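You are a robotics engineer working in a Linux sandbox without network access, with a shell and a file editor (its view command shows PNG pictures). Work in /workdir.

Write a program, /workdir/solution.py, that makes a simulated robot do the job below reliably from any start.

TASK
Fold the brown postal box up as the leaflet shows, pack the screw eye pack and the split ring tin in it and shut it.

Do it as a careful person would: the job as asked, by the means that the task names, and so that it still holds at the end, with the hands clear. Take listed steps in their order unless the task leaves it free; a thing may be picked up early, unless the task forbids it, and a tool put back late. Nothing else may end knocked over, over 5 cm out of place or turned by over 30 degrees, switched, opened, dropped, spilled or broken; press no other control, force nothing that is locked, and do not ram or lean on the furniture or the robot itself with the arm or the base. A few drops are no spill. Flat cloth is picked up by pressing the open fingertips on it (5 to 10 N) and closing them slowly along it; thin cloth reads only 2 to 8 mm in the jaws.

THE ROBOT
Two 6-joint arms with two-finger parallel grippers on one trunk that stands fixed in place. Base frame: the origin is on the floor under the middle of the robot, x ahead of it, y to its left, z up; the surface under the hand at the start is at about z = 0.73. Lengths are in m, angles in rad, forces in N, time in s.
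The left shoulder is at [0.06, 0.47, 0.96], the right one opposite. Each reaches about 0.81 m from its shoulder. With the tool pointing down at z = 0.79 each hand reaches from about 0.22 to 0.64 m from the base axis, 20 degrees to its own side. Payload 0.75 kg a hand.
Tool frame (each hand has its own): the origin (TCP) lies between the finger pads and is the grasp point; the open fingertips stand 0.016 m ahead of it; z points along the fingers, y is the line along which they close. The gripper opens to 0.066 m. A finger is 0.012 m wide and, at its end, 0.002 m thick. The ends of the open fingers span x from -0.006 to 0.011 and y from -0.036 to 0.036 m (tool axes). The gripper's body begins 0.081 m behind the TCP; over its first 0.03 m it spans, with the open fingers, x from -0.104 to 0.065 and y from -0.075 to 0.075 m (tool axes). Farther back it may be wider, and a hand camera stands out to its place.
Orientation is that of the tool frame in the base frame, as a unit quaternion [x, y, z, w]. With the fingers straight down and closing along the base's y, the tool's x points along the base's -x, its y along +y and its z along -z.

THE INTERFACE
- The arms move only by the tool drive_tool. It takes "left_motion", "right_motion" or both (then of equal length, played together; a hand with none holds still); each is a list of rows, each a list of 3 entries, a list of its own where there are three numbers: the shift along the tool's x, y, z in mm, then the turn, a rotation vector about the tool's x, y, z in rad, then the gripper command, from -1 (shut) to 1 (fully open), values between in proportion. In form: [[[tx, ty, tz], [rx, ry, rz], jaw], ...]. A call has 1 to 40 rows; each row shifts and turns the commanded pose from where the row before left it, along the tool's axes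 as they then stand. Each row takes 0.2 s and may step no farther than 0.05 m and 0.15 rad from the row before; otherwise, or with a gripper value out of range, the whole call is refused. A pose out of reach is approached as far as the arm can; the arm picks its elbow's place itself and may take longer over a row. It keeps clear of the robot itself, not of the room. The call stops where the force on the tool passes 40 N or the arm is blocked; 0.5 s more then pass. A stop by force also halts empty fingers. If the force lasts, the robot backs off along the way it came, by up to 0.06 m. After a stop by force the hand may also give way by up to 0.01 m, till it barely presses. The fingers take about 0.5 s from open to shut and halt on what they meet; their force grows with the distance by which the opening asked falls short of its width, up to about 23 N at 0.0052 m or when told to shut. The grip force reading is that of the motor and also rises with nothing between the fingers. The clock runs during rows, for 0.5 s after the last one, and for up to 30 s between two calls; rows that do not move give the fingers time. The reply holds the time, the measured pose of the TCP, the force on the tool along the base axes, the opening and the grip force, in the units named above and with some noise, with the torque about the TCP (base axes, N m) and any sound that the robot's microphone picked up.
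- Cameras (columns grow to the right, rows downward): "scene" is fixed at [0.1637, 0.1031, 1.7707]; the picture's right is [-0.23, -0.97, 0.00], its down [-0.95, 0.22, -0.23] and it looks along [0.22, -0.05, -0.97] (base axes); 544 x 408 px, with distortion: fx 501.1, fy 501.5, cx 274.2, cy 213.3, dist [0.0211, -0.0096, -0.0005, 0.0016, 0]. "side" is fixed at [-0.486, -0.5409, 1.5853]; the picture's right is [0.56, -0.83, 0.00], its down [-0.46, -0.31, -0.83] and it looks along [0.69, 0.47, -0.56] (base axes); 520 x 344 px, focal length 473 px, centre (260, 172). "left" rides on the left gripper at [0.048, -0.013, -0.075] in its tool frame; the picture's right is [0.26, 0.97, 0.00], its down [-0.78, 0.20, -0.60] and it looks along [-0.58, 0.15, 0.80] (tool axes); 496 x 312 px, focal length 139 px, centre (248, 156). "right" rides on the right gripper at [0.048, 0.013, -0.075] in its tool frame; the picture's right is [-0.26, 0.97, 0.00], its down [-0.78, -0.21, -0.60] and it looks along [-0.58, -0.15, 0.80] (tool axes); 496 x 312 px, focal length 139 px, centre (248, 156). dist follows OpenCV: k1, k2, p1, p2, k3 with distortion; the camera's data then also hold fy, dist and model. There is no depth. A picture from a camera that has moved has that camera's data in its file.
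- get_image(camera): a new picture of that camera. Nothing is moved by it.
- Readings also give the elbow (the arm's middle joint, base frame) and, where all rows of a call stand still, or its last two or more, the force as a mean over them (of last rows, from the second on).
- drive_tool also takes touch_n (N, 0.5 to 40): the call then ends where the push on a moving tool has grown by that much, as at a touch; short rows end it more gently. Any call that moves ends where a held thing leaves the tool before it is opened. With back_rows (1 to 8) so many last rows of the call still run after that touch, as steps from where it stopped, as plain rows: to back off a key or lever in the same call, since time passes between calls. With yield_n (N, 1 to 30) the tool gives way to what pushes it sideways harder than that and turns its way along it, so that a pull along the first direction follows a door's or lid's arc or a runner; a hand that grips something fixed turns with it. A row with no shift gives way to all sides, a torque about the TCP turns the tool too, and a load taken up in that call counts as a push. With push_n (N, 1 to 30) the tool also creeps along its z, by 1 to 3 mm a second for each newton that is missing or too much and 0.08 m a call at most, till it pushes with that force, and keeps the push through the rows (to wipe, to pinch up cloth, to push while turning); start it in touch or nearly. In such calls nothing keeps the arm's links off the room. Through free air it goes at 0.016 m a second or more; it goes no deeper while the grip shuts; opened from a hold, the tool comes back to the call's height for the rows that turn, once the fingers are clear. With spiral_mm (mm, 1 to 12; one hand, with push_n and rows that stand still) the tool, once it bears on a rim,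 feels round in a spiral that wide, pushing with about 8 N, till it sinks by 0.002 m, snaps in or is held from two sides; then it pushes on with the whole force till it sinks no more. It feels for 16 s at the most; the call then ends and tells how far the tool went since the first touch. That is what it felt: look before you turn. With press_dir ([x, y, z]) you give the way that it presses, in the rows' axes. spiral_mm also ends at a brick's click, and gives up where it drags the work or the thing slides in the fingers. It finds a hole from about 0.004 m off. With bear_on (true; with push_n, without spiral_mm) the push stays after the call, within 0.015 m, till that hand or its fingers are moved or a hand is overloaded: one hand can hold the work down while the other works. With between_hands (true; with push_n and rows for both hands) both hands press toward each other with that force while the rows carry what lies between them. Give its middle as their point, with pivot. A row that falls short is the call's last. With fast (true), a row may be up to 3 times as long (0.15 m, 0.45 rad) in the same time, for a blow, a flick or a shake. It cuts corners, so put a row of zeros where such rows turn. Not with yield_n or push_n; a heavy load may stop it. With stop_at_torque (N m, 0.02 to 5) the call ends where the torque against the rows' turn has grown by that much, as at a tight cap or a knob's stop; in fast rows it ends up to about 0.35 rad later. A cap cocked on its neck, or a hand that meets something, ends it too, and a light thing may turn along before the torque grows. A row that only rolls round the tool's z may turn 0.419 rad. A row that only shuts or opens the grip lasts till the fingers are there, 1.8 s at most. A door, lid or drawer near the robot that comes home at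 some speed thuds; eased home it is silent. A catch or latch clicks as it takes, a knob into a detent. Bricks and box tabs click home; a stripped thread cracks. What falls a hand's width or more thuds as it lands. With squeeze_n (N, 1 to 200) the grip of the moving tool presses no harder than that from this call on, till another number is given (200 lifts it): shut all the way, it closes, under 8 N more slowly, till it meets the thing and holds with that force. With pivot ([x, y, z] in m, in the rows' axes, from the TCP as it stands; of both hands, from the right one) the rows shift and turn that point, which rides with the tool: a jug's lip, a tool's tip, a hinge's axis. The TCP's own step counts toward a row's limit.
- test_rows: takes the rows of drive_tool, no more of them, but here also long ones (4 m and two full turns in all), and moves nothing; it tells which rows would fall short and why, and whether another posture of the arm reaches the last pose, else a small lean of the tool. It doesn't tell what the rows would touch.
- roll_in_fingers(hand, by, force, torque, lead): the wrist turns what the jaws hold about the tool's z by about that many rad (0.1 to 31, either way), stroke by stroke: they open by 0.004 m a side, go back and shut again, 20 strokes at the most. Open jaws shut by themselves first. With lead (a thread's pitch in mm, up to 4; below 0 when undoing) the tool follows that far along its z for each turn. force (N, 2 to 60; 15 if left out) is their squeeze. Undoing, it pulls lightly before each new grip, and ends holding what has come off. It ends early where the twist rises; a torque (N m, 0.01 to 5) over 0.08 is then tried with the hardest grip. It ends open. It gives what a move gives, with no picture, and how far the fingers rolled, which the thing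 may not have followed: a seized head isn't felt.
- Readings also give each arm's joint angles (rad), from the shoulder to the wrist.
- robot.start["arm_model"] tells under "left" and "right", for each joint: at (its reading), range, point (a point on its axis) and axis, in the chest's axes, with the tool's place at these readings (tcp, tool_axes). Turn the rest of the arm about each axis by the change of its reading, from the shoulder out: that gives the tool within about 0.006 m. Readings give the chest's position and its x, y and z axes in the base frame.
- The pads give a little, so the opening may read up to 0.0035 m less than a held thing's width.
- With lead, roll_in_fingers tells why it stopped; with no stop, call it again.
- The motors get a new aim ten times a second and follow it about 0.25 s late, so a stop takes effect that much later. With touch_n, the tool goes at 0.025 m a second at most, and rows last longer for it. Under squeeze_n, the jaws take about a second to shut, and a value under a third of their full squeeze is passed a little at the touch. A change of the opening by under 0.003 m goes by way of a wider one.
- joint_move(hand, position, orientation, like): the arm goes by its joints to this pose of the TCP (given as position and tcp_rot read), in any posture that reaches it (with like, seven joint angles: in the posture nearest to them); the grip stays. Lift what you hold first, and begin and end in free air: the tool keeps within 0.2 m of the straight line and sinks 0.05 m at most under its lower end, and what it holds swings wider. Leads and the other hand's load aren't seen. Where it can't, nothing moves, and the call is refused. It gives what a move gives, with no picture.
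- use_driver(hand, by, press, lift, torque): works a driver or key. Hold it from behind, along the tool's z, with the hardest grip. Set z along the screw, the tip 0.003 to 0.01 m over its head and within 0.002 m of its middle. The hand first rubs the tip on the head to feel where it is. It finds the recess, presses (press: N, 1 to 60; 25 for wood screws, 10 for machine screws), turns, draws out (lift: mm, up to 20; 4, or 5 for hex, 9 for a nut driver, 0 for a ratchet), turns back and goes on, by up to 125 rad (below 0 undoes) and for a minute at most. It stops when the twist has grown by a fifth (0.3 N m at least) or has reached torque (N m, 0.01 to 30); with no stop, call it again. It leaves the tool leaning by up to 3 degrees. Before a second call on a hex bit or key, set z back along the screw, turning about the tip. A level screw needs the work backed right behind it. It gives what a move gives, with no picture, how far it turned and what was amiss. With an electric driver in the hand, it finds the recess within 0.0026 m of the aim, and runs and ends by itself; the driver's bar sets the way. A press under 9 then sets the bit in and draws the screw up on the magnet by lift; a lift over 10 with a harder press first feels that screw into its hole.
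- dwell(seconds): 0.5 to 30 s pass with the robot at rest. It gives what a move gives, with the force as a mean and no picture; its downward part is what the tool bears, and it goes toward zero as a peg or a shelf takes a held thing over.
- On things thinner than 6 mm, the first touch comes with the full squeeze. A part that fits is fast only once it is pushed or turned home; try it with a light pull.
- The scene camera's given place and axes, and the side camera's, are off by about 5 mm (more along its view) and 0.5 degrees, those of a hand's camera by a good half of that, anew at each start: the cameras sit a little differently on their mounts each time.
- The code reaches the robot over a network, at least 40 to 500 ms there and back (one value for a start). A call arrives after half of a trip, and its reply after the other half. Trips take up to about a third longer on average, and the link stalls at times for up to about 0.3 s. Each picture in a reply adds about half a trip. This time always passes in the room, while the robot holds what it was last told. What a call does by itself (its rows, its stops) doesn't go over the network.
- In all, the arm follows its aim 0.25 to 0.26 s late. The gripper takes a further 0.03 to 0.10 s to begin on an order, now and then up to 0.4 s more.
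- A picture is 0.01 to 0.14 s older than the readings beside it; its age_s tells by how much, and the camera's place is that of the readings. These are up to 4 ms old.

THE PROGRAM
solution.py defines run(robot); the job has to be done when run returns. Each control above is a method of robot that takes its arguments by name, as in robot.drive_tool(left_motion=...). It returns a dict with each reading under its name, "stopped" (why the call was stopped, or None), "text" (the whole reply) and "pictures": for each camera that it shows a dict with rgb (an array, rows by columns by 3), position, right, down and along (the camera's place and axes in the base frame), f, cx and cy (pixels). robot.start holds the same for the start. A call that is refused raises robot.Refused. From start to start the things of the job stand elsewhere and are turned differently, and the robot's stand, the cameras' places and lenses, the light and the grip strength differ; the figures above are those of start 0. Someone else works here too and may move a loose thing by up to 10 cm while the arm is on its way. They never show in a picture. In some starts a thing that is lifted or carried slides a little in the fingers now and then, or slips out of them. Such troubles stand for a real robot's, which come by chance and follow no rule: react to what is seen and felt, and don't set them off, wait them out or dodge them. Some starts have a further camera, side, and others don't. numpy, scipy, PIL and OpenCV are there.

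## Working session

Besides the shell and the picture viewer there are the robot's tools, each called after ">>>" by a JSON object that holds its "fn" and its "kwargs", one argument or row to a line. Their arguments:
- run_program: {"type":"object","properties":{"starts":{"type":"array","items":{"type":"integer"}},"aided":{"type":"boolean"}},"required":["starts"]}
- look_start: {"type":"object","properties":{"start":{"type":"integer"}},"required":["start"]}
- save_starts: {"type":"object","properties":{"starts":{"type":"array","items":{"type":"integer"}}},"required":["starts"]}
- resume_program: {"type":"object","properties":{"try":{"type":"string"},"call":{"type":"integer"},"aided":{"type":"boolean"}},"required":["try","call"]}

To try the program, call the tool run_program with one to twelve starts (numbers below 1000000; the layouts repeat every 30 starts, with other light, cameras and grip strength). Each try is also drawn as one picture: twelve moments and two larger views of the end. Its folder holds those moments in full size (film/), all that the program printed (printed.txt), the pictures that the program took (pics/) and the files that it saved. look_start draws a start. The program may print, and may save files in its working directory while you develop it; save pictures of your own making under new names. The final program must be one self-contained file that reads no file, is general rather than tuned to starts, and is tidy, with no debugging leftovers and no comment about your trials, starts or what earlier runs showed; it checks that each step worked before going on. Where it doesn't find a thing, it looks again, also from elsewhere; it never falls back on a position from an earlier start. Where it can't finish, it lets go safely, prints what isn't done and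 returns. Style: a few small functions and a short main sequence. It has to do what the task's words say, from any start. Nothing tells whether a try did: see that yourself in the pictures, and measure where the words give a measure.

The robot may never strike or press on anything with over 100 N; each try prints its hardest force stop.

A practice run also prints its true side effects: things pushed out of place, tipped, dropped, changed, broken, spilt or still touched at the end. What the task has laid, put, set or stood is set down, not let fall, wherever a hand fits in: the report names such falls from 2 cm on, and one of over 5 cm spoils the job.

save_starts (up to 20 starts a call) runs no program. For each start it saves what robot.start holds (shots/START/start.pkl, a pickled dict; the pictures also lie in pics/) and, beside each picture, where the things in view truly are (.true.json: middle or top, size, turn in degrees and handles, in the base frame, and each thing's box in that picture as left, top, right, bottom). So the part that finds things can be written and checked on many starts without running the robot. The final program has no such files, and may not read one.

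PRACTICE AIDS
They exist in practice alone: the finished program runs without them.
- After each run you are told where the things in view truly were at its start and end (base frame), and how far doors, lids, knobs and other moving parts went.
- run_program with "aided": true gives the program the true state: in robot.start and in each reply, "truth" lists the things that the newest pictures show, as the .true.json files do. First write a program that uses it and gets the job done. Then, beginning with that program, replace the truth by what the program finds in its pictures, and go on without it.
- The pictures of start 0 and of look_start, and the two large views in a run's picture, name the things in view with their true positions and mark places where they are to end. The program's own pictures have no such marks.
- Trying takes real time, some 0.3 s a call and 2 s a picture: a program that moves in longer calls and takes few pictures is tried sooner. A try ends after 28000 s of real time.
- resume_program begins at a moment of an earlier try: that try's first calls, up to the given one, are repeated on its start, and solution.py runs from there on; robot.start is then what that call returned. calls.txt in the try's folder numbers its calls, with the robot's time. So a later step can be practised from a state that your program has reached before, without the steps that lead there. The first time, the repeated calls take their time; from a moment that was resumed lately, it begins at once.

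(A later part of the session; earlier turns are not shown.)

>>> {"fn": "run_program", "kwargs": {
  "starts": [150,151,152,153,155,157,159,161,163,164,166,178],
  "aided": false
}}

```text
start 150: the program ran to its end; ended at 1136 s after 562 calls; force stops 0; side effects: none; picture: runs/087_start150/film.png
truly, at the start (base frame, m): brown postal box middle [0.361, 0.002, 0.731], turned 156.0 degrees; screw eye pack middle [0.524, 0.358, 0.738], turned -108.0 degrees; brown postal box inside top [0.36, 0.0, 0.733], turned 156.0 degrees; split ring tin middle [0.426, -0.312, 0.738], turned 93.0 degrees; brown postal box left lid wing middle [0.387, -0.219, 0.731], turned to 0.0 degrees (shut 90.0, open 0.0); brown postal box left back ear middle [0.438, -0.134, 0.731], turned to 0.0 degrees (shut 90.0, open 0.0); brown postal box back wall middle [0.321, -0.086, 0.731], turned to -0.0 degrees (shut 90.0, open 0.0); brown postal box lid middle [0.284, -0.169, 0.731], turned to -0.0 degrees (shut 90.0, open 0.0); brown postal box left side middle [0.476, -0.05, 0.731], turned to -0.0 degrees (shut 90.0, open 0.0); brown postal box right front ear middle [0.284, 0.138, 0.731], turned to -0.0 degrees (shut 90.0, open 0.0); brown postal box front wall middle [0.4, 0.09, 0.731], turned to -0.0 degrees (shut 90.0, open 0.0); brown postal box wall top middle [0.414, 0.12, 0.731], turned to -0.0 degrees (shut 90.0, open 0.0); brown postal box lid flap middle [0.249, -0.248, 0.731], turned to -0.0 degrees (shut 90.0, open 0.0); brown postal box inner wall middle [0.427, 0.149, 0.731], turned to -0.0 degrees (shut 90.0, open 0.0); brown postal box right side middle [0.246, 0.053, 0.731], turned to -0.0 degrees (shut 90.0, open 0.0); brown postal box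 right lid wing middle [0.179, -0.126, 0.731], turned to 0.0 degrees (shut 90.0, open 0.0)
truly, at the end (base frame, m): brown postal box middle [0.365, 0.01, 0.731], turned -178.0 degrees; screw eye pack middle [0.397, 0.007, 0.741], turned 92.0 degrees; brown postal box inside top [0.365, 0.008, 0.733], turned -178.0 degrees; split ring tin middle [0.331, 0.001, 0.741], turned 155.0 degrees; brown postal box wall top middle [0.364, 0.073, 0.791], turned to 90.1 degrees (shut 90.0, open 0.0); brown postal box front wall middle [0.364, 0.076, 0.761], turned to 89.5 degrees (shut 90.0, open 0.0); brown postal box right front ear middle [0.297, 0.071, 0.761], turned to 89.6 degrees (shut 90.0, open 0.0); brown postal box inner wall middle [0.364, 0.069, 0.761], turned to 89.2 degrees (shut 90.0, open 0.0); brown postal box right back ear middle [0.3, -0.056, 0.761], turned to 89.5 degrees (shut 90.0, open 0.0); brown postal box back wall middle [0.367, -0.058, 0.761], turned to 88.0 degrees (shut 90.0, open 0.0); brown postal box lid flap middle [0.364, 0.065, 0.759], turned to 84.8 degrees (shut 90.0, open 0.0); brown postal box left front ear middle [0.431, 0.075, 0.761], turned to 89.6 degrees (shut 90.0, open 0.0); brown postal box left back ear middle [0.434, -0.052, 0.761], turned to 89.5 degrees (shut 90.0, open 0.0); brown postal box lid middle [0.366, 0.003, 0.787], turned to 95.0 degrees (shut 90.0, open 0.0); brown postal box right lid wing middle [0.275, 0.002, 0.765], turned to 93.0 degrees (shut 90.0, open 0.0); brown postal box right side middle [0.269, 0.007, 0.761], turned to 89.9 degrees (shut 90.0, open 0.0)
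truly, parts that move: brown postal box left lid wing turns from 90 (shut) to 0 (open) degrees: 0 at the start, 0 to 165.6 on the way, 95.3 at the end; brown postal box left back ear turns from 90 (shut) to 0 (open) degrees: 0 at the start, -29.5 to 152.7 on the way, 89.5 at the end; brown postal box back wall turns from 90 (shut) to 0 (open) degrees: -0 at the start, -0.2 to 90.4 on the way, 88 at the end; brown postal box lid turns from 90 (shut) to 0 (open) degrees: -0 at the start, -0.3 to 95.1 on the way, 95 at the end; brown postal box left side turns from 90 (shut) to 0 (open) degrees: -0 at the start, -0 to 147.5 on the way, 89.8 at the end; brown postal box right front ear turns from 90 (shut) to 0 (open) degrees: -0 at the start, -68.9 to 155.7 on the way, 89.6 at the end; brown postal box front wall turns from 90 (shut) to 0 (open) degrees: -0 at the start, -0.1 to 90.4 on the way, 89.5 at the end; brown postal box wall top turns from 90 (shut) to 0 (open) degrees: -0 at the start, -0.1 to 97.6 on the way, 90.1 at the end
Trying to pack the screw eye pack: the fingers missed the screw eye pack.
Trying to pack the split ring tin: the split ring tin slipped out of the fingers.
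The box is folded up, packed and shut.

start 151: the program ran to its end; ended at 1096 s after 530 calls; force stops 0; side effects: none; picture: runs/087_start151/film.png
truly, at the start (base frame, m): brown postal box middle [0.377, 0.07, 0.731], turned 143.0 degrees; screw eye pack middle [0.389, 0.38, 0.738], turned 12.0 degrees; brown postal box inside top [0.376, 0.068, 0.733], turned 143.0 degrees; split ring tin middle [0.36, -0.34, 0.738], turned 138.0 degrees; brown postal box right front ear middle [0.331, 0.219, 0.731], turned to -0.0 degrees (shut 90.0, open 0.0); brown postal box left lid wing middle [0.355, -0.151, 0.731], turned to 0.0 degrees (shut 90.0, open 0.0); brown postal box front wall middle [0.435, 0.147, 0.731], turned to -0.0 degrees (shut 90.0, open 0.0); brown postal box wall top middle [0.454, 0.173, 0.731], turned to -0.0 degrees (shut 90.0, open 0.0); brown postal box right side middle [0.276, 0.145, 0.731], turned to -0.0 degrees (shut 90.0, open 0.0); brown postal box lid middle [0.266, -0.08, 0.731], turned to -0.0 degrees (shut 90.0, open 0.0); brown postal box inner wall middle [0.474, 0.199, 0.731], turned to -0.0 degrees (shut 90.0, open 0.0); brown postal box left back ear middle [0.423, -0.08, 0.731], turned to 0.0 degrees (shut 90.0, open 0.0); brown postal box lid flap middle [0.214, -0.15, 0.731], turned to -0.0 degrees (shut 90.0, open 0.0); brown postal box back wall middle [0.32, -0.007, 0.731], turned to -0.0 degrees (shut 90.0, open 0.0); brown postal box right back ear middle [0.221, 0.071, 0.731], turned to 0.0 degrees (shut 90.0, open 0.0); brown postal box right lid wing middle [0.172, -0.015, 0.731], turned to 0.0 degrees (shut 90.0, open 0.0)
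truly, at the end (base frame, m): brown postal box middle [0.36, -0.002, 0.731], turned -179.0 degrees; screw eye pack middle [0.393, -0.008, 0.741], turned -91.0 degrees; brown postal box inside top [0.36, -0.003, 0.733], turned -179.0 degrees; split ring tin middle [0.327, -0.011, 0.741], turned -153.0 degrees; brown postal box wall top middle [0.359, 0.062, 0.791], turned to 89.3 degrees (shut 90.0, open 0.0); brown postal box right back ear middle [0.294, -0.066, 0.761], turned to 89.5 degrees (shut 90.0, open 0.0); brown postal box back wall middle [0.361, -0.069, 0.761], turned to 88.0 degrees (shut 90.0, open 0.0); brown postal box front wall middle [0.358, 0.065, 0.761], turned to 89.5 degrees (shut 90.0, open 0.0); brown postal box right front ear middle [0.291, 0.061, 0.761], turned to 89.6 degrees (shut 90.0, open 0.0); brown postal box inner wall middle [0.359, 0.058, 0.762], turned to 90.0 degrees (shut 90.0, open 0.0); brown postal box lid flap middle [0.359, 0.054, 0.759], turned to 84.8 degrees (shut 90.0, open 0.0); brown postal box left front ear middle [0.426, 0.063, 0.761], turned to 89.6 degrees (shut 90.0, open 0.0); brown postal box left back ear middle [0.428, -0.064, 0.761], turned to 89.5 degrees (shut 90.0, open 0.0); brown postal box lid middle [0.36, -0.009, 0.787], turned to 95.0 degrees (shut 90.0, open 0.0); brown postal box right lid wing middle [0.269, -0.008, 0.765], turned to 94.0 degrees (shut 90.0, open 0.0); brown postal box right side middle [0.263, -0.003, 0.761], turned to 89.8 degrees (shut 90.0, open 0.0)
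truly, parts that move: brown postal box right front ear turns from 90 (shut) to 0 (open) degrees: -0 at the start, -68.9 to 156.2 on the way, 89.6 at the end; brown postal box left lid wing turns from 90 (shut) to 0 (open) degrees: 0 at the start, 0 to 165.1 on the way, 96.1 at the end; brown postal box front wall turns from 90 (shut) to 0 (open) degrees: -0 at the start, -0 to 90.4 on the way, 89.5 at the end; brown postal box wall top turns from 90 (shut) to 0 (open) degrees: -0 at the start, -0.1 to 97.7 on the way, 89.3 at the end; brown postal box right side turns from 90 (shut) to 0 (open) degrees: -0 at the start, -0 to 158.4 on the way, 89.8 at the end; brown postal box lid turns from 90 (shut) to 0 (open) degrees: -0 at the start, -0.3 to 95 on the way, 95 at the end; brown postal box inner wall turns from 90 (shut) to 0 (open) degrees: -0 at the start, -0 to 103.4 on the way, 90 at the end; brown postal box left back ear turns from 90 (shut) to 0 (open) degrees: 0 at the start, -40.2 to 150.5 on the way, 89.5 at the end
The box is folded up, packed and shut.

start 152: the program ran to its end; ended at 1093 s after 488 calls; force stops 0; side effects: none; picture: runs/087_start152/film.png
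truly, at the start (base frame, m): brown postal box middle [0.422, 0.003, 0.731], turned -169.0 degrees; screw eye pack middle [0.512, 0.301, 0.738], turned 114.0 degrees; brown postal box inside top [0.422, 0.002, 0.733], turned -169.0 degrees; split ring tin middle [0.315, -0.342, 0.738], turned -164.0 degrees; brown postal box right lid wing middle [0.348, -0.205, 0.731], turned to 0.0 degrees (shut 90.0, open 0.0); brown postal box wall top middle [0.397, 0.13, 0.731], turned to -0.0 degrees (shut 90.0, open 0.0); brown postal box inner wall middle [0.39, 0.162, 0.731], turned to -0.0 degrees (shut 90.0, open 0.0); brown postal box front wall middle [0.403, 0.098, 0.731], turned to -0.0 degrees (shut 90.0, open 0.0); brown postal box right front ear middle [0.28, 0.07, 0.731], turned to -0.0 degrees (shut 90.0, open 0.0); brown postal box lid middle [0.459, -0.18, 0.731], turned to -0.0 degrees (shut 90.0, open 0.0); brown postal box right back ear middle [0.317, -0.112, 0.731], turned to 0.0 degrees (shut 90.0, open 0.0); brown postal box lid flap middle [0.476, -0.265, 0.731], turned to -0.0 degrees (shut 90.0, open 0.0); brown postal box back wall middle [0.441, -0.091, 0.731], turned to -0.0 degrees (shut 90.0, open 0.0); brown postal box right side middle [0.298, -0.021, 0.731], turned to -0.0 degrees (shut 90.0, open 0.0); brown postal box left front ear middle [0.527, 0.119, 0.731], turned to -0.0 degrees (shut 90.0, open 0.0); brown postal box left lid wing middle [0.571, -0.161, 0.731], turned to 0.0 degrees (shut 90.0, open 0.0)
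truly, at the end (base frame, m): brown postal box middle [0.37, 0.002, 0.731], turned -179.0 degrees; screw eye pack middle [0.399, 0.001, 0.741], turned 91.0 degrees; brown postal box inside top [0.37, 0.001, 0.733], turned -179.0 degrees; split ring tin middle [0.334, -0.005, 0.741], turned -99.0 degrees; brown postal box wall top middle [0.369, 0.066, 0.791], turned to 90.0 degrees (shut 90.0, open 0.0); brown postal box front wall middle [0.369, 0.069, 0.761], turned to 89.5 degrees (shut 90.0, open 0.0); brown postal box right front ear middle [0.302, 0.065, 0.761], turned to 89.6 degrees (shut 90.0, open 0.0); brown postal box inner wall middle [0.369, 0.062, 0.761], turned to 89.3 degrees (shut 90.0, open 0.0); brown postal box back wall middle [0.371, -0.065, 0.761], turned to 88.0 degrees (shut 90.0, open 0.0); brown postal box lid flap middle [0.369, 0.058, 0.759], turned to 84.8 degrees (shut 90.0, open 0.0); brown postal box left front ear middle [0.436, 0.067, 0.761], turned to 89.6 degrees (shut 90.0, open 0.0); brown postal box left back ear middle [0.438, -0.06, 0.761], turned to 89.5 degrees (shut 90.0, open 0.0); brown postal box lid middle [0.37, -0.005, 0.787], turned to 95.0 degrees (shut 90.0, open 0.0); brown postal box right side middle [0.274, 0.001, 0.761], turned to 89.8 degrees (shut 90.0, open 0.0); brown postal box left lid wing middle [0.46, -0.001, 0.765], turned to 96.8 degrees (shut 90.0, open 0.0); brown postal box left side middle [0.467, 0.004, 0.761], turned to 90.2 degrees (shut 90.0, open 0.0)
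truly, parts that move: brown postal box right lid wing turns from 90 (shut) to 0 (open) degrees: 0 at the start, 0 to 164.6 on the way, 93.7 at the end; brown postal box wall top turns from 90 (shut) to 0 (open) degrees: -0 at the start, -0.1 to 97.5 on the way, 90 at the end; brown postal box inner wall turns from 90 (shut) to 0 (open) degrees: -0 at the start, -0 to 109.2 on the way, 89.3 at the end; brown postal box front wall turns from 90 (shut) to 0 (open) degrees: -0 at the start, -0 to 90.4 on the way, 89.5 at the end; brown postal box right front ear turns from 90 (shut) to 0 (open) degrees: -0 at the start, -66.8 to 157 on the way, 89.6 at the end; brown postal box lid turns from 90 (shut) to 0 (open) degrees: -0 at the start, -0.2 to 95.1 on the way, 95 at the end; brown postal box right back ear turns from 90 (shut) to 0 (open) degrees: 0 at the start, -66.7 to 156.5 on the way, 89.5 at the end; brown postal box lid flap turns from 90 (shut) to 0 (open) degrees: -0 at the start, -0 to 114.8 on the way, 84.8 at the end
The box is folded up, packed and shut.

start 153: the program ran to its end; ended at 1000 s after 515 calls; force stops 0; side effects: none; picture: runs/087_start153/film.png
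truly, at the start (base frame, m): brown postal box middle [0.346, -0.012, 0.731], turned 147.0 degrees; screw eye pack middle [0.49, 0.289, 0.738], turned -160.0 degrees; brown postal box inside top [0.346, -0.014, 0.733], turned 147.0 degrees; split ring tin middle [0.265, -0.452, 0.738], turned 176.0 degrees; brown postal box left lid wing middle [0.337, -0.234, 0.731], turned to 0.0 degrees (shut 90.0, open 0.0); brown postal box front wall middle [0.399, 0.068, 0.731], turned to -0.0 degrees (shut 90.0, open 0.0); brown postal box wall top middle [0.417, 0.096, 0.731], turned to -0.0 degrees (shut 90.0, open 0.0); brown postal box right front ear middle [0.292, 0.135, 0.731], turned to -0.0 degrees (shut 90.0, open 0.0); brown postal box left back ear middle [0.401, -0.159, 0.731], turned to 0.0 degrees (shut 90.0, open 0.0); brown postal box inner wall middle [0.435, 0.123, 0.731], turned to -0.0 degrees (shut 90.0, open 0.0); brown postal box right side middle [0.241, 0.057, 0.731], turned to -0.0 degrees (shut 90.0, open 0.0); brown postal box lid middle [0.244, -0.169, 0.731], turned to -0.0 degrees (shut 90.0, open 0.0); brown postal box back wall middle [0.294, -0.093, 0.731], turned to -0.0 degrees (shut 90.0, open 0.0); brown postal box lid flap middle [0.196, -0.241, 0.731], turned to -0.0 degrees (shut 90.0, open 0.0); brown postal box left side middle [0.452, -0.081, 0.731], turned to -0.0 degrees (shut 90.0, open 0.0); brown postal box left front ear middle [0.503, -0.004, 0.731], turned to -0.0 degrees (shut 90.0, open 0.0)
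truly, at the end (base frame, m): brown postal box middle [0.368, 0.007, 0.731], turned -179.0 degrees; screw eye pack middle [0.398, 0.006, 0.741], turned 89.0 degrees; brown postal box inside top [0.368, 0.005, 0.733], turned -179.0 degrees; split ring tin middle [0.335, -0.001, 0.741], turned -98.0 degrees; brown postal box wall top middle [0.366, 0.07, 0.791], turned to 89.6 degrees (shut 90.0, open 0.0); brown postal box front wall middle [0.366, 0.074, 0.761], turned to 89.5 degrees (shut 90.0, open 0.0); brown postal box right front ear middle [0.299, 0.069, 0.761], turned to 89.6 degrees (shut 90.0, open 0.0); brown postal box inner wall middle [0.366, 0.067, 0.761], turned to 89.7 degrees (shut 90.0, open 0.0); brown postal box lid flap middle [0.367, 0.062, 0.759], turned to 84.8 degrees (shut 90.0, open 0.0); brown postal box right back ear middle [0.302, -0.058, 0.761], turned to 89.5 degrees (shut 90.0, open 0.0); brown postal box back wall middle [0.369, -0.061, 0.761], turned to 88.0 degrees (shut 90.0, open 0.0); brown postal box left front ear middle [0.434, 0.071, 0.761], turned to 89.6 degrees (shut 90.0, open 0.0); brown postal box left back ear middle [0.436, -0.055, 0.761], turned to 89.5 degrees (shut 90.0, open 0.0); brown postal box lid middle [0.368, 0.0, 0.787], turned to 95.0 degrees (shut 90.0, open 0.0); brown postal box right side middle [0.271, 0.005, 0.761], turned to 89.9 degrees (shut 90.0, open 0.0); brown postal box right lid wing middle [0.277, 0.0, 0.765], turned to 94.2 degrees (shut 90.0, open 0.0)
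truly, parts that move: brown postal box left lid wing turns from 90 (shut) to 0 (open) degrees: 0 at the start, 0 to 166.9 on the way, 95.9 at the end; brown postal box front wall turns from 90 (shut) to 0 (open) degrees: -0 at the start, -0.1 to 90.4 on the way, 89.5 at the end; brown postal box wall top turns from 90 (shut) to 0 (open) degrees: -0 at the start, -0.3 to 97.8 on the way, 89.6 at the end; brown postal box right front ear turns from 90 (shut) to 0 (open) degrees: -0 at the start, -69.6 to 154.8 on the way, 89.6 at the end; brown postal box left back ear turns from 90 (shut) to 0 (open) degrees: 0 at the start, -32.4 to 151.8 on the way, 89.5 at the end; brown postal box inner wall turns from 90 (shut) to 0 (open) degrees: -0 at the start, -0.1 to 110.2 on the way, 89.7 at the end; brown postal box right side turns from 90 (shut) to 0 (open) degrees: -0 at the start, -0 to 158.7 on the way, 89.9 at the end; brown postal box lid turns from 90 (shut) to 0 (open) degrees: -0 at the start, -0.3 to 95 on the way, 95 at the end
The box is folded up, packed and shut.

start 155: the program ran to its end; ended at 1103 s after 543 calls; force stops 0; side effects: none; picture: runs/087_start155/film.png
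truly, at the start (base frame, m): brown postal box middle [0.357, 0.07, 0.731], turned 168.0 degrees; screw eye pack middle [0.509, 0.51, 0.738], turned 95.0 degrees; brown postal box inside top [0.357, 0.068, 0.733], turned 168.0 degrees; split ring tin middle [0.529, -0.199, 0.738], turned -164.0 degrees; brown postal box inner wall middle [0.39, 0.228, 0.731], turned to -0.0 degrees (shut 90.0, open 0.0); brown postal box wall top middle [0.383, 0.196, 0.731], turned to -0.0 degrees (shut 90.0, open 0.0); brown postal box front wall middle [0.377, 0.164, 0.731], turned to -0.0 degrees (shut 90.0, open 0.0); brown postal box right front ear middle [0.253, 0.186, 0.731], turned to -0.0 degrees (shut 90.0, open 0.0); brown postal box left front ear middle [0.499, 0.135, 0.731], turned to -0.0 degrees (shut 90.0, open 0.0); brown postal box right side middle [0.234, 0.095, 0.731], turned to -0.0 degrees (shut 90.0, open 0.0); brown postal box left side middle [0.481, 0.044, 0.731], turned to -0.0 degrees (shut 90.0, open 0.0); postal box leaflet middle [0.686, 0.106, 0.863], turned -85.0 degrees; brown postal box back wall middle [0.338, -0.025, 0.731], turned to -0.0 degrees (shut 90.0, open 0.0); brown postal box right back ear middle [0.215, 0.005, 0.731], turned to 0.0 degrees (shut 90.0, open 0.0); brown postal box left back ear middle [0.462, -0.047, 0.731], turned to 0.0 degrees (shut 90.0, open 0.0)
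truly, at the end (base frame, m): brown postal box middle [0.364, 0.006, 0.731], turned -179.0 degrees; screw eye pack middle [0.394, 0.004, 0.741], turned 91.0 degrees; brown postal box inside top [0.364, 0.004, 0.733], turned -179.0 degrees; split ring tin middle [0.33, 0.0, 0.741], turned -103.0 degrees; brown postal box wall top middle [0.363, 0.069, 0.791], turned to 89.9 degrees (shut 90.0, open 0.0); brown postal box front wall middle [0.362, 0.072, 0.761], turned to 89.5 degrees (shut 90.0, open 0.0); brown postal box right front ear middle [0.295, 0.068, 0.761], turned to 89.6 degrees (shut 90.0, open 0.0); brown postal box inner wall middle [0.363, 0.065, 0.761], turned to 89.4 degrees (shut 90.0, open 0.0); brown postal box lid flap middle [0.363, 0.061, 0.76], turned to 85.4 degrees (shut 90.0, open 0.0); brown postal box back wall middle [0.365, -0.062, 0.761], turned to 88.0 degrees (shut 90.0, open 0.0); brown postal box left front ear middle [0.43, 0.07, 0.761], turned to 89.6 degrees (shut 90.0, open 0.0); brown postal box left back ear middle [0.432, -0.057, 0.761], turned to 89.5 degrees (shut 90.0, open 0.0); brown postal box lid middle [0.364, -0.002, 0.788], turned to 94.4 degrees (shut 90.0, open 0.0); brown postal box right side middle [0.267, 0.004, 0.761], turned to 89.8 degrees (shut 90.0, open 0.0); brown postal box right lid wing middle [0.273, -0.001, 0.766], turned to 93.2 degrees (shut 90.0, open 0.0); brown postal box left lid wing middle [0.454, 0.002, 0.766], turned to 95.3 degrees (shut 90.0, open 0.0)
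truly, parts that move: brown postal box inner wall turns from 90 (shut) to 0 (open) degrees: -0 at the start, -0 to 104 on the way, 89.4 at the end; brown postal box wall top turns from 90 (shut) to 0 (open) degrees: -0 at the start, -0.1 to 98 on the way, 89.9 at the end; brown postal box front wall turns from 90 (shut) to 0 (open) degrees: -0 at the start, -0 to 90.4 on the way, 89.5 at the end; brown postal box right front ear turns from 90 (shut) to 0 (open) degrees: -0 at the start, -65.1 to 155.3 on the way, 89.6 at the end; brown postal box left front ear turns from 90 (shut) to 0 (open) degrees: -0 at the start, -51.5 to 153.3 on the way, 89.6 at the end; brown postal box right side turns from 90 (shut) to 0 (open) degrees: -0 at the start, -0 to 157.3 on the way, 89.8 at the end; brown postal box left side turns from 90 (shut) to 0 (open) degrees: -0 at the start, -0 to 153.6 on the way, 89.8 at the end; brown postal box back wall turns from 90 (shut) to 0 (open) degrees: -0 at the start, -0.1 to 90.4 on the way, 88 at the end
Trying to shut the lid: the lid stands at 63 degrees, the flap stands at 6 degrees.
Trying to shut the lid: the lid stands at 73 degrees, the flap stands at -29 degrees.
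Trying to shut the lid: the lid stands at 73 degrees, the flap stands at -28 degrees.
Trying to shut the lid: the lid stands at 63 degrees, the flap stands at 6 degrees.
Giving up, as the lid stands at 63 degrees, the flap stands at 6 degrees. Not done: shut the lid.

start 157: the program ran to its end; ended at 1173 s after 589 calls; force stops 0; side effects: none; picture: runs/087_start157/film.png
truly, at the start (base frame, m): brown postal box middle [0.466, 0.082, 0.731], turned 153.0 degrees; screw eye pack middle [0.556, 0.329, 0.738], turned -127.0 degrees; brown postal box inside top [0.465, 0.081, 0.733], turned 153.0 degrees; split ring tin middle [0.505, -0.369, 0.738], turned -57.0 degrees; brown postal box lid flap middle [0.344, -0.163, 0.731], turned to -0.0 degrees (shut 90.0, open 0.0); brown postal box lid middle [0.382, -0.086, 0.731], turned to -0.0 degrees (shut 90.0, open 0.0); brown postal box right side middle [0.353, 0.138, 0.731], turned to -0.0 degrees (shut 90.0, open 0.0); brown postal box right lid wing middle [0.279, -0.038, 0.731], turned to 0.0 degrees (shut 90.0, open 0.0); brown postal box right front ear middle [0.394, 0.221, 0.731], turned to -0.0 degrees (shut 90.0, open 0.0); brown postal box right back ear middle [0.312, 0.055, 0.731], turned to 0.0 degrees (shut 90.0, open 0.0); brown postal box left lid wing middle [0.483, -0.139, 0.731], turned to 0.0 degrees (shut 90.0, open 0.0); brown postal box back wall middle [0.423, -0.004, 0.731], turned to -0.0 degrees (shut 90.0, open 0.0); brown postal box front wall middle [0.509, 0.168, 0.731], turned to -0.0 degrees (shut 90.0, open 0.0); brown postal box wall top middle [0.523, 0.198, 0.731], turned to -0.0 degrees (shut 90.0, open 0.0); brown postal box left back ear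 middle [0.537, -0.057, 0.731], turned to 0.0 degrees (shut 90.0, open 0.0); brown postal box inner wall middle [0.538, 0.227, 0.731], turned to -0.0 degrees (shut 90.0, open 0.0)
truly, at the end (base frame, m): brown postal box middle [0.37, 0.003, 0.731], turned -180.0 degrees; screw eye pack middle [0.401, 0.001, 0.741], turned 89.0 degrees; brown postal box inside top [0.37, 0.001, 0.733], turned -180.0 degrees; split ring tin middle [0.335, -0.002, 0.741], turned 26.0 degrees; brown postal box wall top middle [0.369, 0.066, 0.791], turned to 89.9 degrees (shut 90.0, open 0.0); brown postal box front wall middle [0.369, 0.07, 0.761], turned to 89.5 degrees (shut 90.0, open 0.0); brown postal box right front ear middle [0.302, 0.066, 0.761], turned to 89.6 degrees (shut 90.0, open 0.0); brown postal box right back ear middle [0.303, -0.061, 0.761], turned to 89.5 degrees (shut 90.0, open 0.0); brown postal box inner wall middle [0.369, 0.063, 0.761], turned to 89.4 degrees (shut 90.0, open 0.0); brown postal box back wall middle [0.37, -0.065, 0.761], turned to 88.0 degrees (shut 90.0, open 0.0); brown postal box lid flap middle [0.369, 0.058, 0.759], turned to 84.8 degrees (shut 90.0, open 0.0); brown postal box left front ear middle [0.436, 0.067, 0.761], turned to 89.6 degrees (shut 90.0, open 0.0); brown postal box left back ear middle [0.437, -0.06, 0.761], turned to 89.5 degrees (shut 90.0, open 0.0); brown postal box lid middle [0.37, -0.004, 0.787], turned to 95.0 degrees (shut 90.0, open 0.0); brown postal box right lid wing middle [0.279, -0.003, 0.765], turned to 94.8 degrees (shut 90.0, open 0.0); brown postal box right side middle [0.273, 0.002, 0.761], turned to 90.0 degrees (shut 90.0, open 0.0)
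truly, parts that move: brown postal box lid flap turns from 90 (shut) to 0 (open) degrees: -0 at the start, -0 to 116.6 on the way, 84.8 at the end; brown postal box lid turns from 90 (shut) to 0 (open) degrees: -0 at the start, -0.3 to 95.1 on the way, 95 at the end; brown postal box right side turns from 90 (shut) to 0 (open) degrees: -0 at the start, -0 to 158.4 on the way, 90 at the end; brown postal box right lid wing turns from 90 (shut) to 0 (open) degrees: 0 at the start, 0 to 166.3 on the way, 94.8 at the end; brown postal box right front ear turns from 90 (shut) to 0 (open) degrees: -0 at the start, -69.6 to 156.9 on the way, 89.6 at the end; brown postal box right back ear turns from 90 (shut) to 0 (open) degrees: 0 at the start, -69.5 to 157.4 on the way, 89.5 at the end; brown postal box left lid wing turns from 90 (shut) to 0 (open) degrees: 0 at the start, 0 to 166.4 on the way, 95.5 at the end; brown postal box back wall turns from 90 (shut) to 0 (open) degrees: -0 at the start, -0.2 to 90.4 on the way, 88 at the end
Trying to fold up the far side: the far side does not come off the table.
Trying to pack the split ring tin: the split ring tin slipped out of the fingers.
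The box is folded up, packed and shut.

start 159: the program ran to its end; ended at 1145 s after 569 calls; force stops 0; side effects: none; picture: runs/087_start159/film.png
truly, at the start (base frame, m): brown postal box middle [0.456, 0.118, 0.731], turned 165.0 degrees; screw eye pack middle [0.575, 0.368, 0.738], turned 87.0 degrees; brown postal box inside top [0.455, 0.117, 0.733], turned 165.0 degrees; split ring tin middle [0.418, -0.326, 0.738], turned 156.0 degrees; brown postal box inner wall middle [0.497, 0.274, 0.731], turned to 0.0 degrees (shut 90.0, open 0.0); brown postal box wall top middle [0.489, 0.243, 0.731], turned to 0.0 degrees (shut 90.0, open 0.0); brown postal box front wall middle [0.48, 0.211, 0.731], turned to -0.0 degrees (shut 90.0, open 0.0); brown postal box right front ear middle [0.358, 0.24, 0.731], turned to -0.0 degrees (shut 90.0, open 0.0); brown postal box right lid wing middle [0.297, -0.036, 0.731], turned to 0.0 degrees (shut 90.0, open 0.0); brown postal box right side middle [0.334, 0.151, 0.731], turned to -0.0 degrees (shut 90.0, open 0.0); brown postal box left front ear middle [0.601, 0.175, 0.731], turned to -0.0 degrees (shut 90.0, open 0.0); brown postal box right back ear middle [0.31, 0.061, 0.731], turned to 0.0 degrees (shut 90.0, open 0.0); brown postal box lid middle [0.407, -0.063, 0.731], turned to -0.0 degrees (shut 90.0, open 0.0); brown postal box lid flap middle [0.385, -0.146, 0.731], turned to -0.0 degrees (shut 90.0, open 0.0); brown postal box left side middle [0.577, 0.086, 0.731], turned to -0.0 degrees (shut 90.0, open 0.0); brown postal box back wall middle [0.431, 0.025, 0.731], turned to -0.0 degrees (shut 90.0, open 0.0)
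truly, at the end (base frame, m): brown postal box middle [0.365, 0.01, 0.731], turned -178.0 degrees; screw eye pack middle [0.396, 0.003, 0.741], turned 93.0 degrees; brown postal box inside top [0.365, 0.008, 0.733], turned -178.0 degrees; split ring tin middle [0.331, 0.001, 0.741], turned -133.0 degrees; brown postal box wall top middle [0.363, 0.073, 0.791], turned to 90.3 degrees (shut 90.0, open 0.0); brown postal box front wall middle [0.363, 0.076, 0.761], turned to 89.5 degrees (shut 90.0, open 0.0); brown postal box right front ear middle [0.296, 0.071, 0.761], turned to 89.6 degrees (shut 90.0, open 0.0); brown postal box inner wall middle [0.363, 0.069, 0.761], turned to 89.0 degrees (shut 90.0, open 0.0); brown postal box lid flap middle [0.363, 0.065, 0.759], turned to 84.8 degrees (shut 90.0, open 0.0); brown postal box right back ear middle [0.3, -0.056, 0.761], turned to 89.5 degrees (shut 90.0, open 0.0); brown postal box left front ear middle [0.43, 0.075, 0.761], turned to 89.6 degrees (shut 90.0, open 0.0); brown postal box back wall middle [0.367, -0.058, 0.761], turned to 88.0 degrees (shut 90.0, open 0.0); brown postal box left back ear middle [0.434, -0.051, 0.761], turned to 89.5 degrees (shut 90.0, open 0.0); brown postal box lid middle [0.365, 0.003, 0.787], turned to 95.0 degrees (shut 90.0, open 0.0); brown postal box right side middle [0.268, 0.006, 0.761], turned to 89.8 degrees (shut 90.0, open 0.0); brown postal box right lid wing middle [0.275, 0.002, 0.765], turned to 93.4 degrees (shut 90.0, open 0.0)
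truly, parts that move: brown postal box inner wall turns from 90 (shut) to 0 (open) degrees: 0 at the start, 0 to 103.3 on the way, 89 at the end; brown postal box wall top turns from 90 (shut) to 0 (open) degrees: 0 at the start, -0.1 to 98 on the way, 90.3 at the end; brown postal box front wall turns from 90 (shut) to 0 (open) degrees: -0 at the start, -0 to 90.4 on the way, 89.5 at the end; brown postal box right front ear turns from 90 (shut) to 0 (open) degrees: -0 at the start, -67.6 to 155.4 on the way, 89.6 at the end; brown postal box right lid wing turns from 90 (shut) to 0 (open) degrees: 0 at the start, 0 to 167.2 on the way, 93.4 at the end; brown postal box right side turns from 90 (shut) to 0 (open) degrees: -0 at the start, -0 to 158.1 on the way, 89.8 at the end; brown postal box left front ear turns from 90 (shut) to 0 (open) degrees: -0 at the start, -49.4 to 152.6 on the way, 89.6 at the end; brown postal box right back ear turns from 90 (shut) to 0 (open) degrees: 0 at the start, -67.6 to 154.9 on the way, 89.5 at the end
Trying to shut the lid: the flap stands at 65 degrees.
Trying to shut the lid: the flap stands at 59 degrees.
Trying to shut the lid: the flap stands at 55 degrees.
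The box is folded up, packed and shut.

start 161: the program ran to its end; ended at 981 s after 506 calls; force stops 0; side effects: none; picture: runs/087_start161/film.png
truly, at the start (base frame, m): brown postal box middle [0.427, 0.125, 0.731], turned 162.0 degrees; screw eye pack middle [0.395, 0.385, 0.738], turned -117.0 degrees; brown postal box inside top [0.427, 0.123, 0.733], turned 162.0 degrees; split ring tin middle [0.399, -0.333, 0.738], turned 66.0 degrees; brown postal box lid middle [0.369, -0.054, 0.731], turned to -0.0 degrees (shut 90.0, open 0.0); brown postal box lid flap middle [0.343, -0.136, 0.731], turned to -0.0 degrees (shut 90.0, open 0.0); brown postal box right lid wing middle [0.26, -0.022, 0.731], turned to 0.0 degrees (shut 90.0, open 0.0); brown postal box back wall middle [0.397, 0.033, 0.731], turned to -0.0 degrees (shut 90.0, open 0.0); brown postal box left lid wing middle [0.477, -0.092, 0.731], turned to 0.0 degrees (shut 90.0, open 0.0); brown postal box right front ear middle [0.336, 0.251, 0.731], turned to -0.0 degrees (shut 90.0, open 0.0); brown postal box right back ear middle [0.279, 0.075, 0.731], turned to 0.0 degrees (shut 90.0, open 0.0); brown postal box right side middle [0.307, 0.163, 0.731], turned to -0.0 degrees (shut 90.0, open 0.0); brown postal box left back ear middle [0.518, -0.002, 0.731], turned to 0.0 degrees (shut 90.0, open 0.0); brown postal box front wall middle [0.457, 0.216, 0.731], turned to -0.0 degrees (shut 90.0, open 0.0); brown postal box wall top middle [0.467, 0.247, 0.731], turned to 0.0 degrees (shut 90.0, open 0.0); brown postal box inner wall middle [0.477, 0.278, 0.731], turned to 0.0 degrees (shut 90.0, open 0.0)
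truly, at the end (base frame, m): brown postal box middle [0.372, 0.006, 0.731], turned -178.0 degrees; screw eye pack middle [0.404, 0.003, 0.741], turned 91.0 degrees; brown postal box inside top [0.373, 0.004, 0.733], turned -178.0 degrees; split ring tin middle [0.34, -0.002, 0.741], turned 136.0 degrees; brown postal box wall top middle [0.37, 0.069, 0.79], turned to 90.8 degrees (shut 90.0, open 0.0); brown postal box front wall middle [0.37, 0.073, 0.761], turned to 89.5 degrees (shut 90.0, open 0.0); brown postal box right front ear middle [0.303, 0.067, 0.761], turned to 89.6 degrees (shut 90.0, open 0.0); brown postal box inner wall middle [0.371, 0.066, 0.761], turned to 88.5 degrees (shut 90.0, open 0.0); brown postal box right back ear middle [0.307, -0.06, 0.761], turned to 89.5 degrees (shut 90.0, open 0.0); brown postal box back wall middle [0.375, -0.062, 0.761], turned to 88.0 degrees (shut 90.0, open 0.0); brown postal box lid flap middle [0.371, 0.061, 0.759], turned to 84.8 degrees (shut 90.0, open 0.0); brown postal box left front ear middle [0.438, 0.072, 0.761], turned to 89.6 degrees (shut 90.0, open 0.0); brown postal box left back ear middle [0.442, -0.055, 0.761], turned to 89.5 degrees (shut 90.0, open 0.0); brown postal box lid middle [0.373, -0.001, 0.787], turned to 95.0 degrees (shut 90.0, open 0.0); brown postal box right lid wing middle [0.282, -0.002, 0.765], turned to 93.6 degrees (shut 90.0, open 0.0); brown postal box right side middle [0.276, 0.003, 0.761], turned to 89.9 degrees (shut 90.0, open 0.0)
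truly, parts that move: brown postal box lid turns from 90 (shut) to 0 (open) degrees: -0 at the start, -0.2 to 95.1 on the way, 95 at the end; brown postal box lid flap turns from 90 (shut) to 0 (open) degrees: -0 at the start, -0 to 114.5 on the way, 84.8 at the end; brown postal box right lid wing turns from 90 (shut) to 0 (open) degrees: 0 at the start, 0 to 167.9 on the way, 93.6 at the end; brown postal box back wall turns from 90 (shut) to 0 (open) degrees: -0 at the start, -0.8 to 90.4 on the way, 88 at the end; brown postal box left lid wing turns from 90 (shut) to 0 (open) degrees: 0 at the start, 0 to 166.4 on the way, 95 at the end; brown postal box right front ear turns from 90 (shut) to 0 (open) degrees: -0 at the start, -66.2 to 156.8 on the way, 89.6 at the end; brown postal box right back ear turns from 90 (shut) to 0 (open) degrees: 0 at the start, -66.1 to 155.1 on the way, 89.5 at the end; brown postal box right side turns from 90 (shut) to 0 (open) degrees: -0 at the start, -0 to 157.5 on the way, 89.9 at the end
The box is folded up, packed and shut.

start 163: the program ran to its end; ended at 953 s after 497 calls; force stops 0; side effects: none; picture: runs/087_start163/film.png
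truly, at the start (base frame, m): brown postal box middle [0.408, 0.139, 0.731], turned 149.0 degrees; screw eye pack middle [0.413, 0.425, 0.738], turned 171.0 degrees; brown postal box inside top [0.407, 0.138, 0.733], turned 149.0 degrees; split ring tin middle [0.419, -0.307, 0.738], turned 171.0 degrees; brown postal box right side middle [0.299, 0.203, 0.731], turned to -0.0 degrees (shut 90.0, open 0.0); brown postal box right front ear middle [0.346, 0.283, 0.731], turned to -0.0 degrees (shut 90.0, open 0.0); brown postal box front wall middle [0.457, 0.222, 0.731], turned to -0.0 degrees (shut 90.0, open 0.0); brown postal box wall top middle [0.473, 0.25, 0.731], turned to -0.0 degrees (shut 90.0, open 0.0); brown postal box right back ear middle [0.252, 0.124, 0.731], turned to 0.0 degrees (shut 90.0, open 0.0); brown postal box inner wall middle [0.49, 0.278, 0.731], turned to -0.0 degrees (shut 90.0, open 0.0); brown postal box back wall middle [0.359, 0.056, 0.731], turned to -0.0 degrees (shut 90.0, open 0.0); brown postal box lid flap middle [0.268, -0.096, 0.731], turned to -0.0 degrees (shut 90.0, open 0.0); brown postal box lid middle [0.312, -0.022, 0.731], turned to -0.0 degrees (shut 90.0, open 0.0); brown postal box right lid wing middle [0.213, 0.033, 0.731], turned to 0.0 degrees (shut 90.0, open 0.0); brown postal box left lid wing middle [0.409, -0.082, 0.731], turned to 0.0 degrees (shut 90.0, open 0.0); brown postal box left side middle [0.516, 0.075, 0.731], turned to -0.0 degrees (shut 90.0, open 0.0)
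truly, at the end (base frame, m): brown postal box middle [0.366, 0.006, 0.731], turned -179.0 degrees; screw eye pack middle [0.397, 0.004, 0.741], turned 90.0 degrees; brown postal box inside top [0.366, 0.004, 0.733], turned -179.0 degrees; split ring tin middle [0.332, -0.002, 0.741], turned -123.0 degrees; brown postal box wall top middle [0.365, 0.069, 0.791], turned to 89.7 degrees (shut 90.0, open 0.0); brown postal box front wall middle [0.365, 0.073, 0.761], turned to 89.5 degrees (shut 90.0, open 0.0); brown postal box right front ear middle [0.298, 0.068, 0.761], turned to 89.6 degrees (shut 90.0, open 0.0); brown postal box inner wall middle [0.365, 0.065, 0.761], turned to 89.6 degrees (shut 90.0, open 0.0); brown postal box right back ear middle [0.3, -0.058, 0.761], turned to 89.5 degrees (shut 90.0, open 0.0); brown postal box lid flap middle [0.366, 0.061, 0.759], turned to 84.8 degrees (shut 90.0, open 0.0); brown postal box back wall middle [0.367, -0.062, 0.761], turned to 88.0 degrees (shut 90.0, open 0.0); brown postal box left front ear middle [0.433, 0.07, 0.761], turned to 89.6 degrees (shut 90.0, open 0.0); brown postal box left back ear middle [0.434, -0.057, 0.761], turned to 89.5 degrees (shut 90.0, open 0.0); brown postal box lid middle [0.366, -0.001, 0.787], turned to 95.0 degrees (shut 90.0, open 0.0); brown postal box right side middle [0.27, 0.005, 0.761], turned to 89.8 degrees (shut 90.0, open 0.0); brown postal box right lid wing middle [0.276, 0.0, 0.766], turned to 95.4 degrees (shut 90.0, open 0.0)
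truly, parts that move: brown postal box right side turns from 90 (shut) to 0 (open) degrees: -0 at the start, -0 to 158.6 on the way, 89.8 at the end; brown postal box right front ear turns from 90 (shut) to 0 (open) degrees: -0 at the start, -69.5 to 157.1 on the way, 89.6 at the end; brown postal box front wall turns from 90 (shut) to 0 (open) degrees: -0 at the start, -0 to 90.4 on the way, 89.5 at the end; brown postal box wall top turns from 90 (shut) to 0 (open) degrees: -0 at the start, -0.1 to 97.2 on the way, 89.7 at the end; brown postal box right back ear turns from 90 (shut) to 0 (open) degrees: 0 at the start, -69.4 to 157.2 on the way, 89.5 at the end; brown postal box inner wall turns from 90 (shut) to 0 (open) degrees: -0 at the start, -0 to 103.7 on the way, 89.6 at the end; brown postal box back wall turns from 90 (shut) to 0 (open) degrees: -0 at the start, -0.1 to 90.4 on the way, 88 at the end; brown postal box lid flap turns from 90 (shut) to 0 (open) degrees: -0 at the start, -0 to 116.3 on the way, 84.8 at the end
The box is folded up, packed and shut.

start 164: the program ran to its end; ended at 1171 s after 502 calls; force stops 0; side effects: none; picture: runs/087_start164/film.png
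truly, at the start (base frame, m): brown postal box middle [0.314, -0.06, 0.731], turned -30.0 degrees; screw eye pack middle [0.464, 0.271, 0.738], turned -25.0 degrees; brown postal box inside top [0.315, -0.059, 0.733], turned -30.0 degrees; split ring tin middle [0.422, -0.434, 0.738], turned 95.0 degrees; brown postal box back wall middle [0.363, 0.023, 0.731], turned to -0.0 degrees (shut 90.0, open 0.0); brown postal box lid middle [0.409, 0.101, 0.731], turned to -0.0 degrees (shut 90.0, open 0.0); brown postal box left back ear middle [0.253, 0.084, 0.731], turned to 0.0 degrees (shut 90.0, open 0.0); brown postal box left lid wing middle [0.313, 0.162, 0.731], turned to 0.0 degrees (shut 90.0, open 0.0); brown postal box right front ear middle [0.376, -0.204, 0.731], turned to -0.0 degrees (shut 90.0, open 0.0); brown postal box left side middle [0.206, 0.004, 0.731], turned to -0.0 degrees (shut 90.0, open 0.0); brown postal box lid flap middle [0.453, 0.176, 0.731], turned to -0.0 degrees (shut 90.0, open 0.0); brown postal box right back ear middle [0.47, -0.044, 0.731], turned to 0.0 degrees (shut 90.0, open 0.0); brown postal box right lid wing middle [0.509, 0.047, 0.731], turned to 0.0 degrees (shut 90.0, open 0.0); brown postal box right side middle [0.423, -0.124, 0.731], turned to -0.0 degrees (shut 90.0, open 0.0); brown postal box front wall middle [0.266, -0.143, 0.731], turned to -0.0 degrees (shut 90.0, open 0.0); brown postal box inner wall middle [0.233, -0.199, 0.731], turned to 0.0 degrees (shut 90.0, open 0.0)
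truly, at the end (base frame, m): brown postal box middle [0.36, -0.006, 0.731], turned -1.0 degrees; screw eye pack middle [0.392, 0.0, 0.741], turned -91.0 degrees; brown postal box inside top [0.36, -0.004, 0.733], turned -1.0 degrees; split ring tin middle [0.326, -0.006, 0.741], turned 178.0 degrees; brown postal box wall top middle [0.359, -0.07, 0.791], turned to 89.4 degrees (shut 90.0, open 0.0); brown postal box front wall middle [0.359, -0.073, 0.761], turned to 89.5 degrees (shut 90.0, open 0.0); brown postal box left front ear middle [0.292, -0.068, 0.761], turned to 89.6 degrees (shut 90.0, open 0.0); brown postal box inner wall middle [0.359, -0.066, 0.762], turned to 89.9 degrees (shut 90.0, open 0.0); brown postal box left back ear middle [0.294, 0.058, 0.761], turned to 89.5 degrees (shut 90.0, open 0.0); brown postal box lid flap middle [0.359, -0.061, 0.759], turned to 84.8 degrees (shut 90.0, open 0.0); brown postal box back wall middle [0.361, 0.061, 0.761], turned to 88.0 degrees (shut 90.0, open 0.0); brown postal box right front ear middle [0.426, -0.071, 0.761], turned to 89.6 degrees (shut 90.0, open 0.0); brown postal box right back ear middle [0.428, 0.056, 0.761], turned to 89.5 degrees (shut 90.0, open 0.0); brown postal box lid middle [0.36, 0.001, 0.787], turned to 95.0 degrees (shut 90.0, open 0.0); brown postal box left side middle [0.264, -0.005, 0.761], turned to 89.9 degrees (shut 90.0, open 0.0); brown postal box left lid wing middle [0.27, 0.0, 0.765], turned to 94.5 degrees (shut 90.0, open 0.0)
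truly, parts that move: brown postal box back wall turns from 90 (shut) to 0 (open) degrees: -0 at the start, -0.1 to 90.4 on the way, 88 at the end; brown postal box lid turns from 90 (shut) to 0 (open) degrees: -0 at the start, -0.3 to 95 on the way, 95 at the end; brown postal box left back ear turns from 90 (shut) to 0 (open) degrees: 0 at the start, -71.6 to 157.1 on the way, 89.5 at the end; brown postal box left lid wing turns from 90 (shut) to 0 (open) degrees: 0 at the start, 0 to 165.4 on the way, 94.5 at the end; brown postal box right front ear turns from 90 (shut) to 0 (open) degrees: -0 at the start, -70 to 153.2 on the way, 89.6 at the end; brown postal box left side turns from 90 (shut) to 0 (open) degrees: -0 at the start, -0 to 159.3 on the way, 89.9 at the end; brown postal box lid flap turns from 90 (shut) to 0 (open) degrees: -0 at the start, -0 to 113.6 on the way, 84.8 at the end; brown postal box right back ear turns from 90 (shut) to 0 (open) degrees: 0 at the start, -70 to 153 on the way, 89.5 at the end
Trying to make room beside the pack: the fingers missed the screw eye pack.
The box is folded up, packed and shut.

start 166: the program ran to its end; ended at 1241 s after 558 calls; force stops 0; side effects: none; picture: runs/087_start166/film.png
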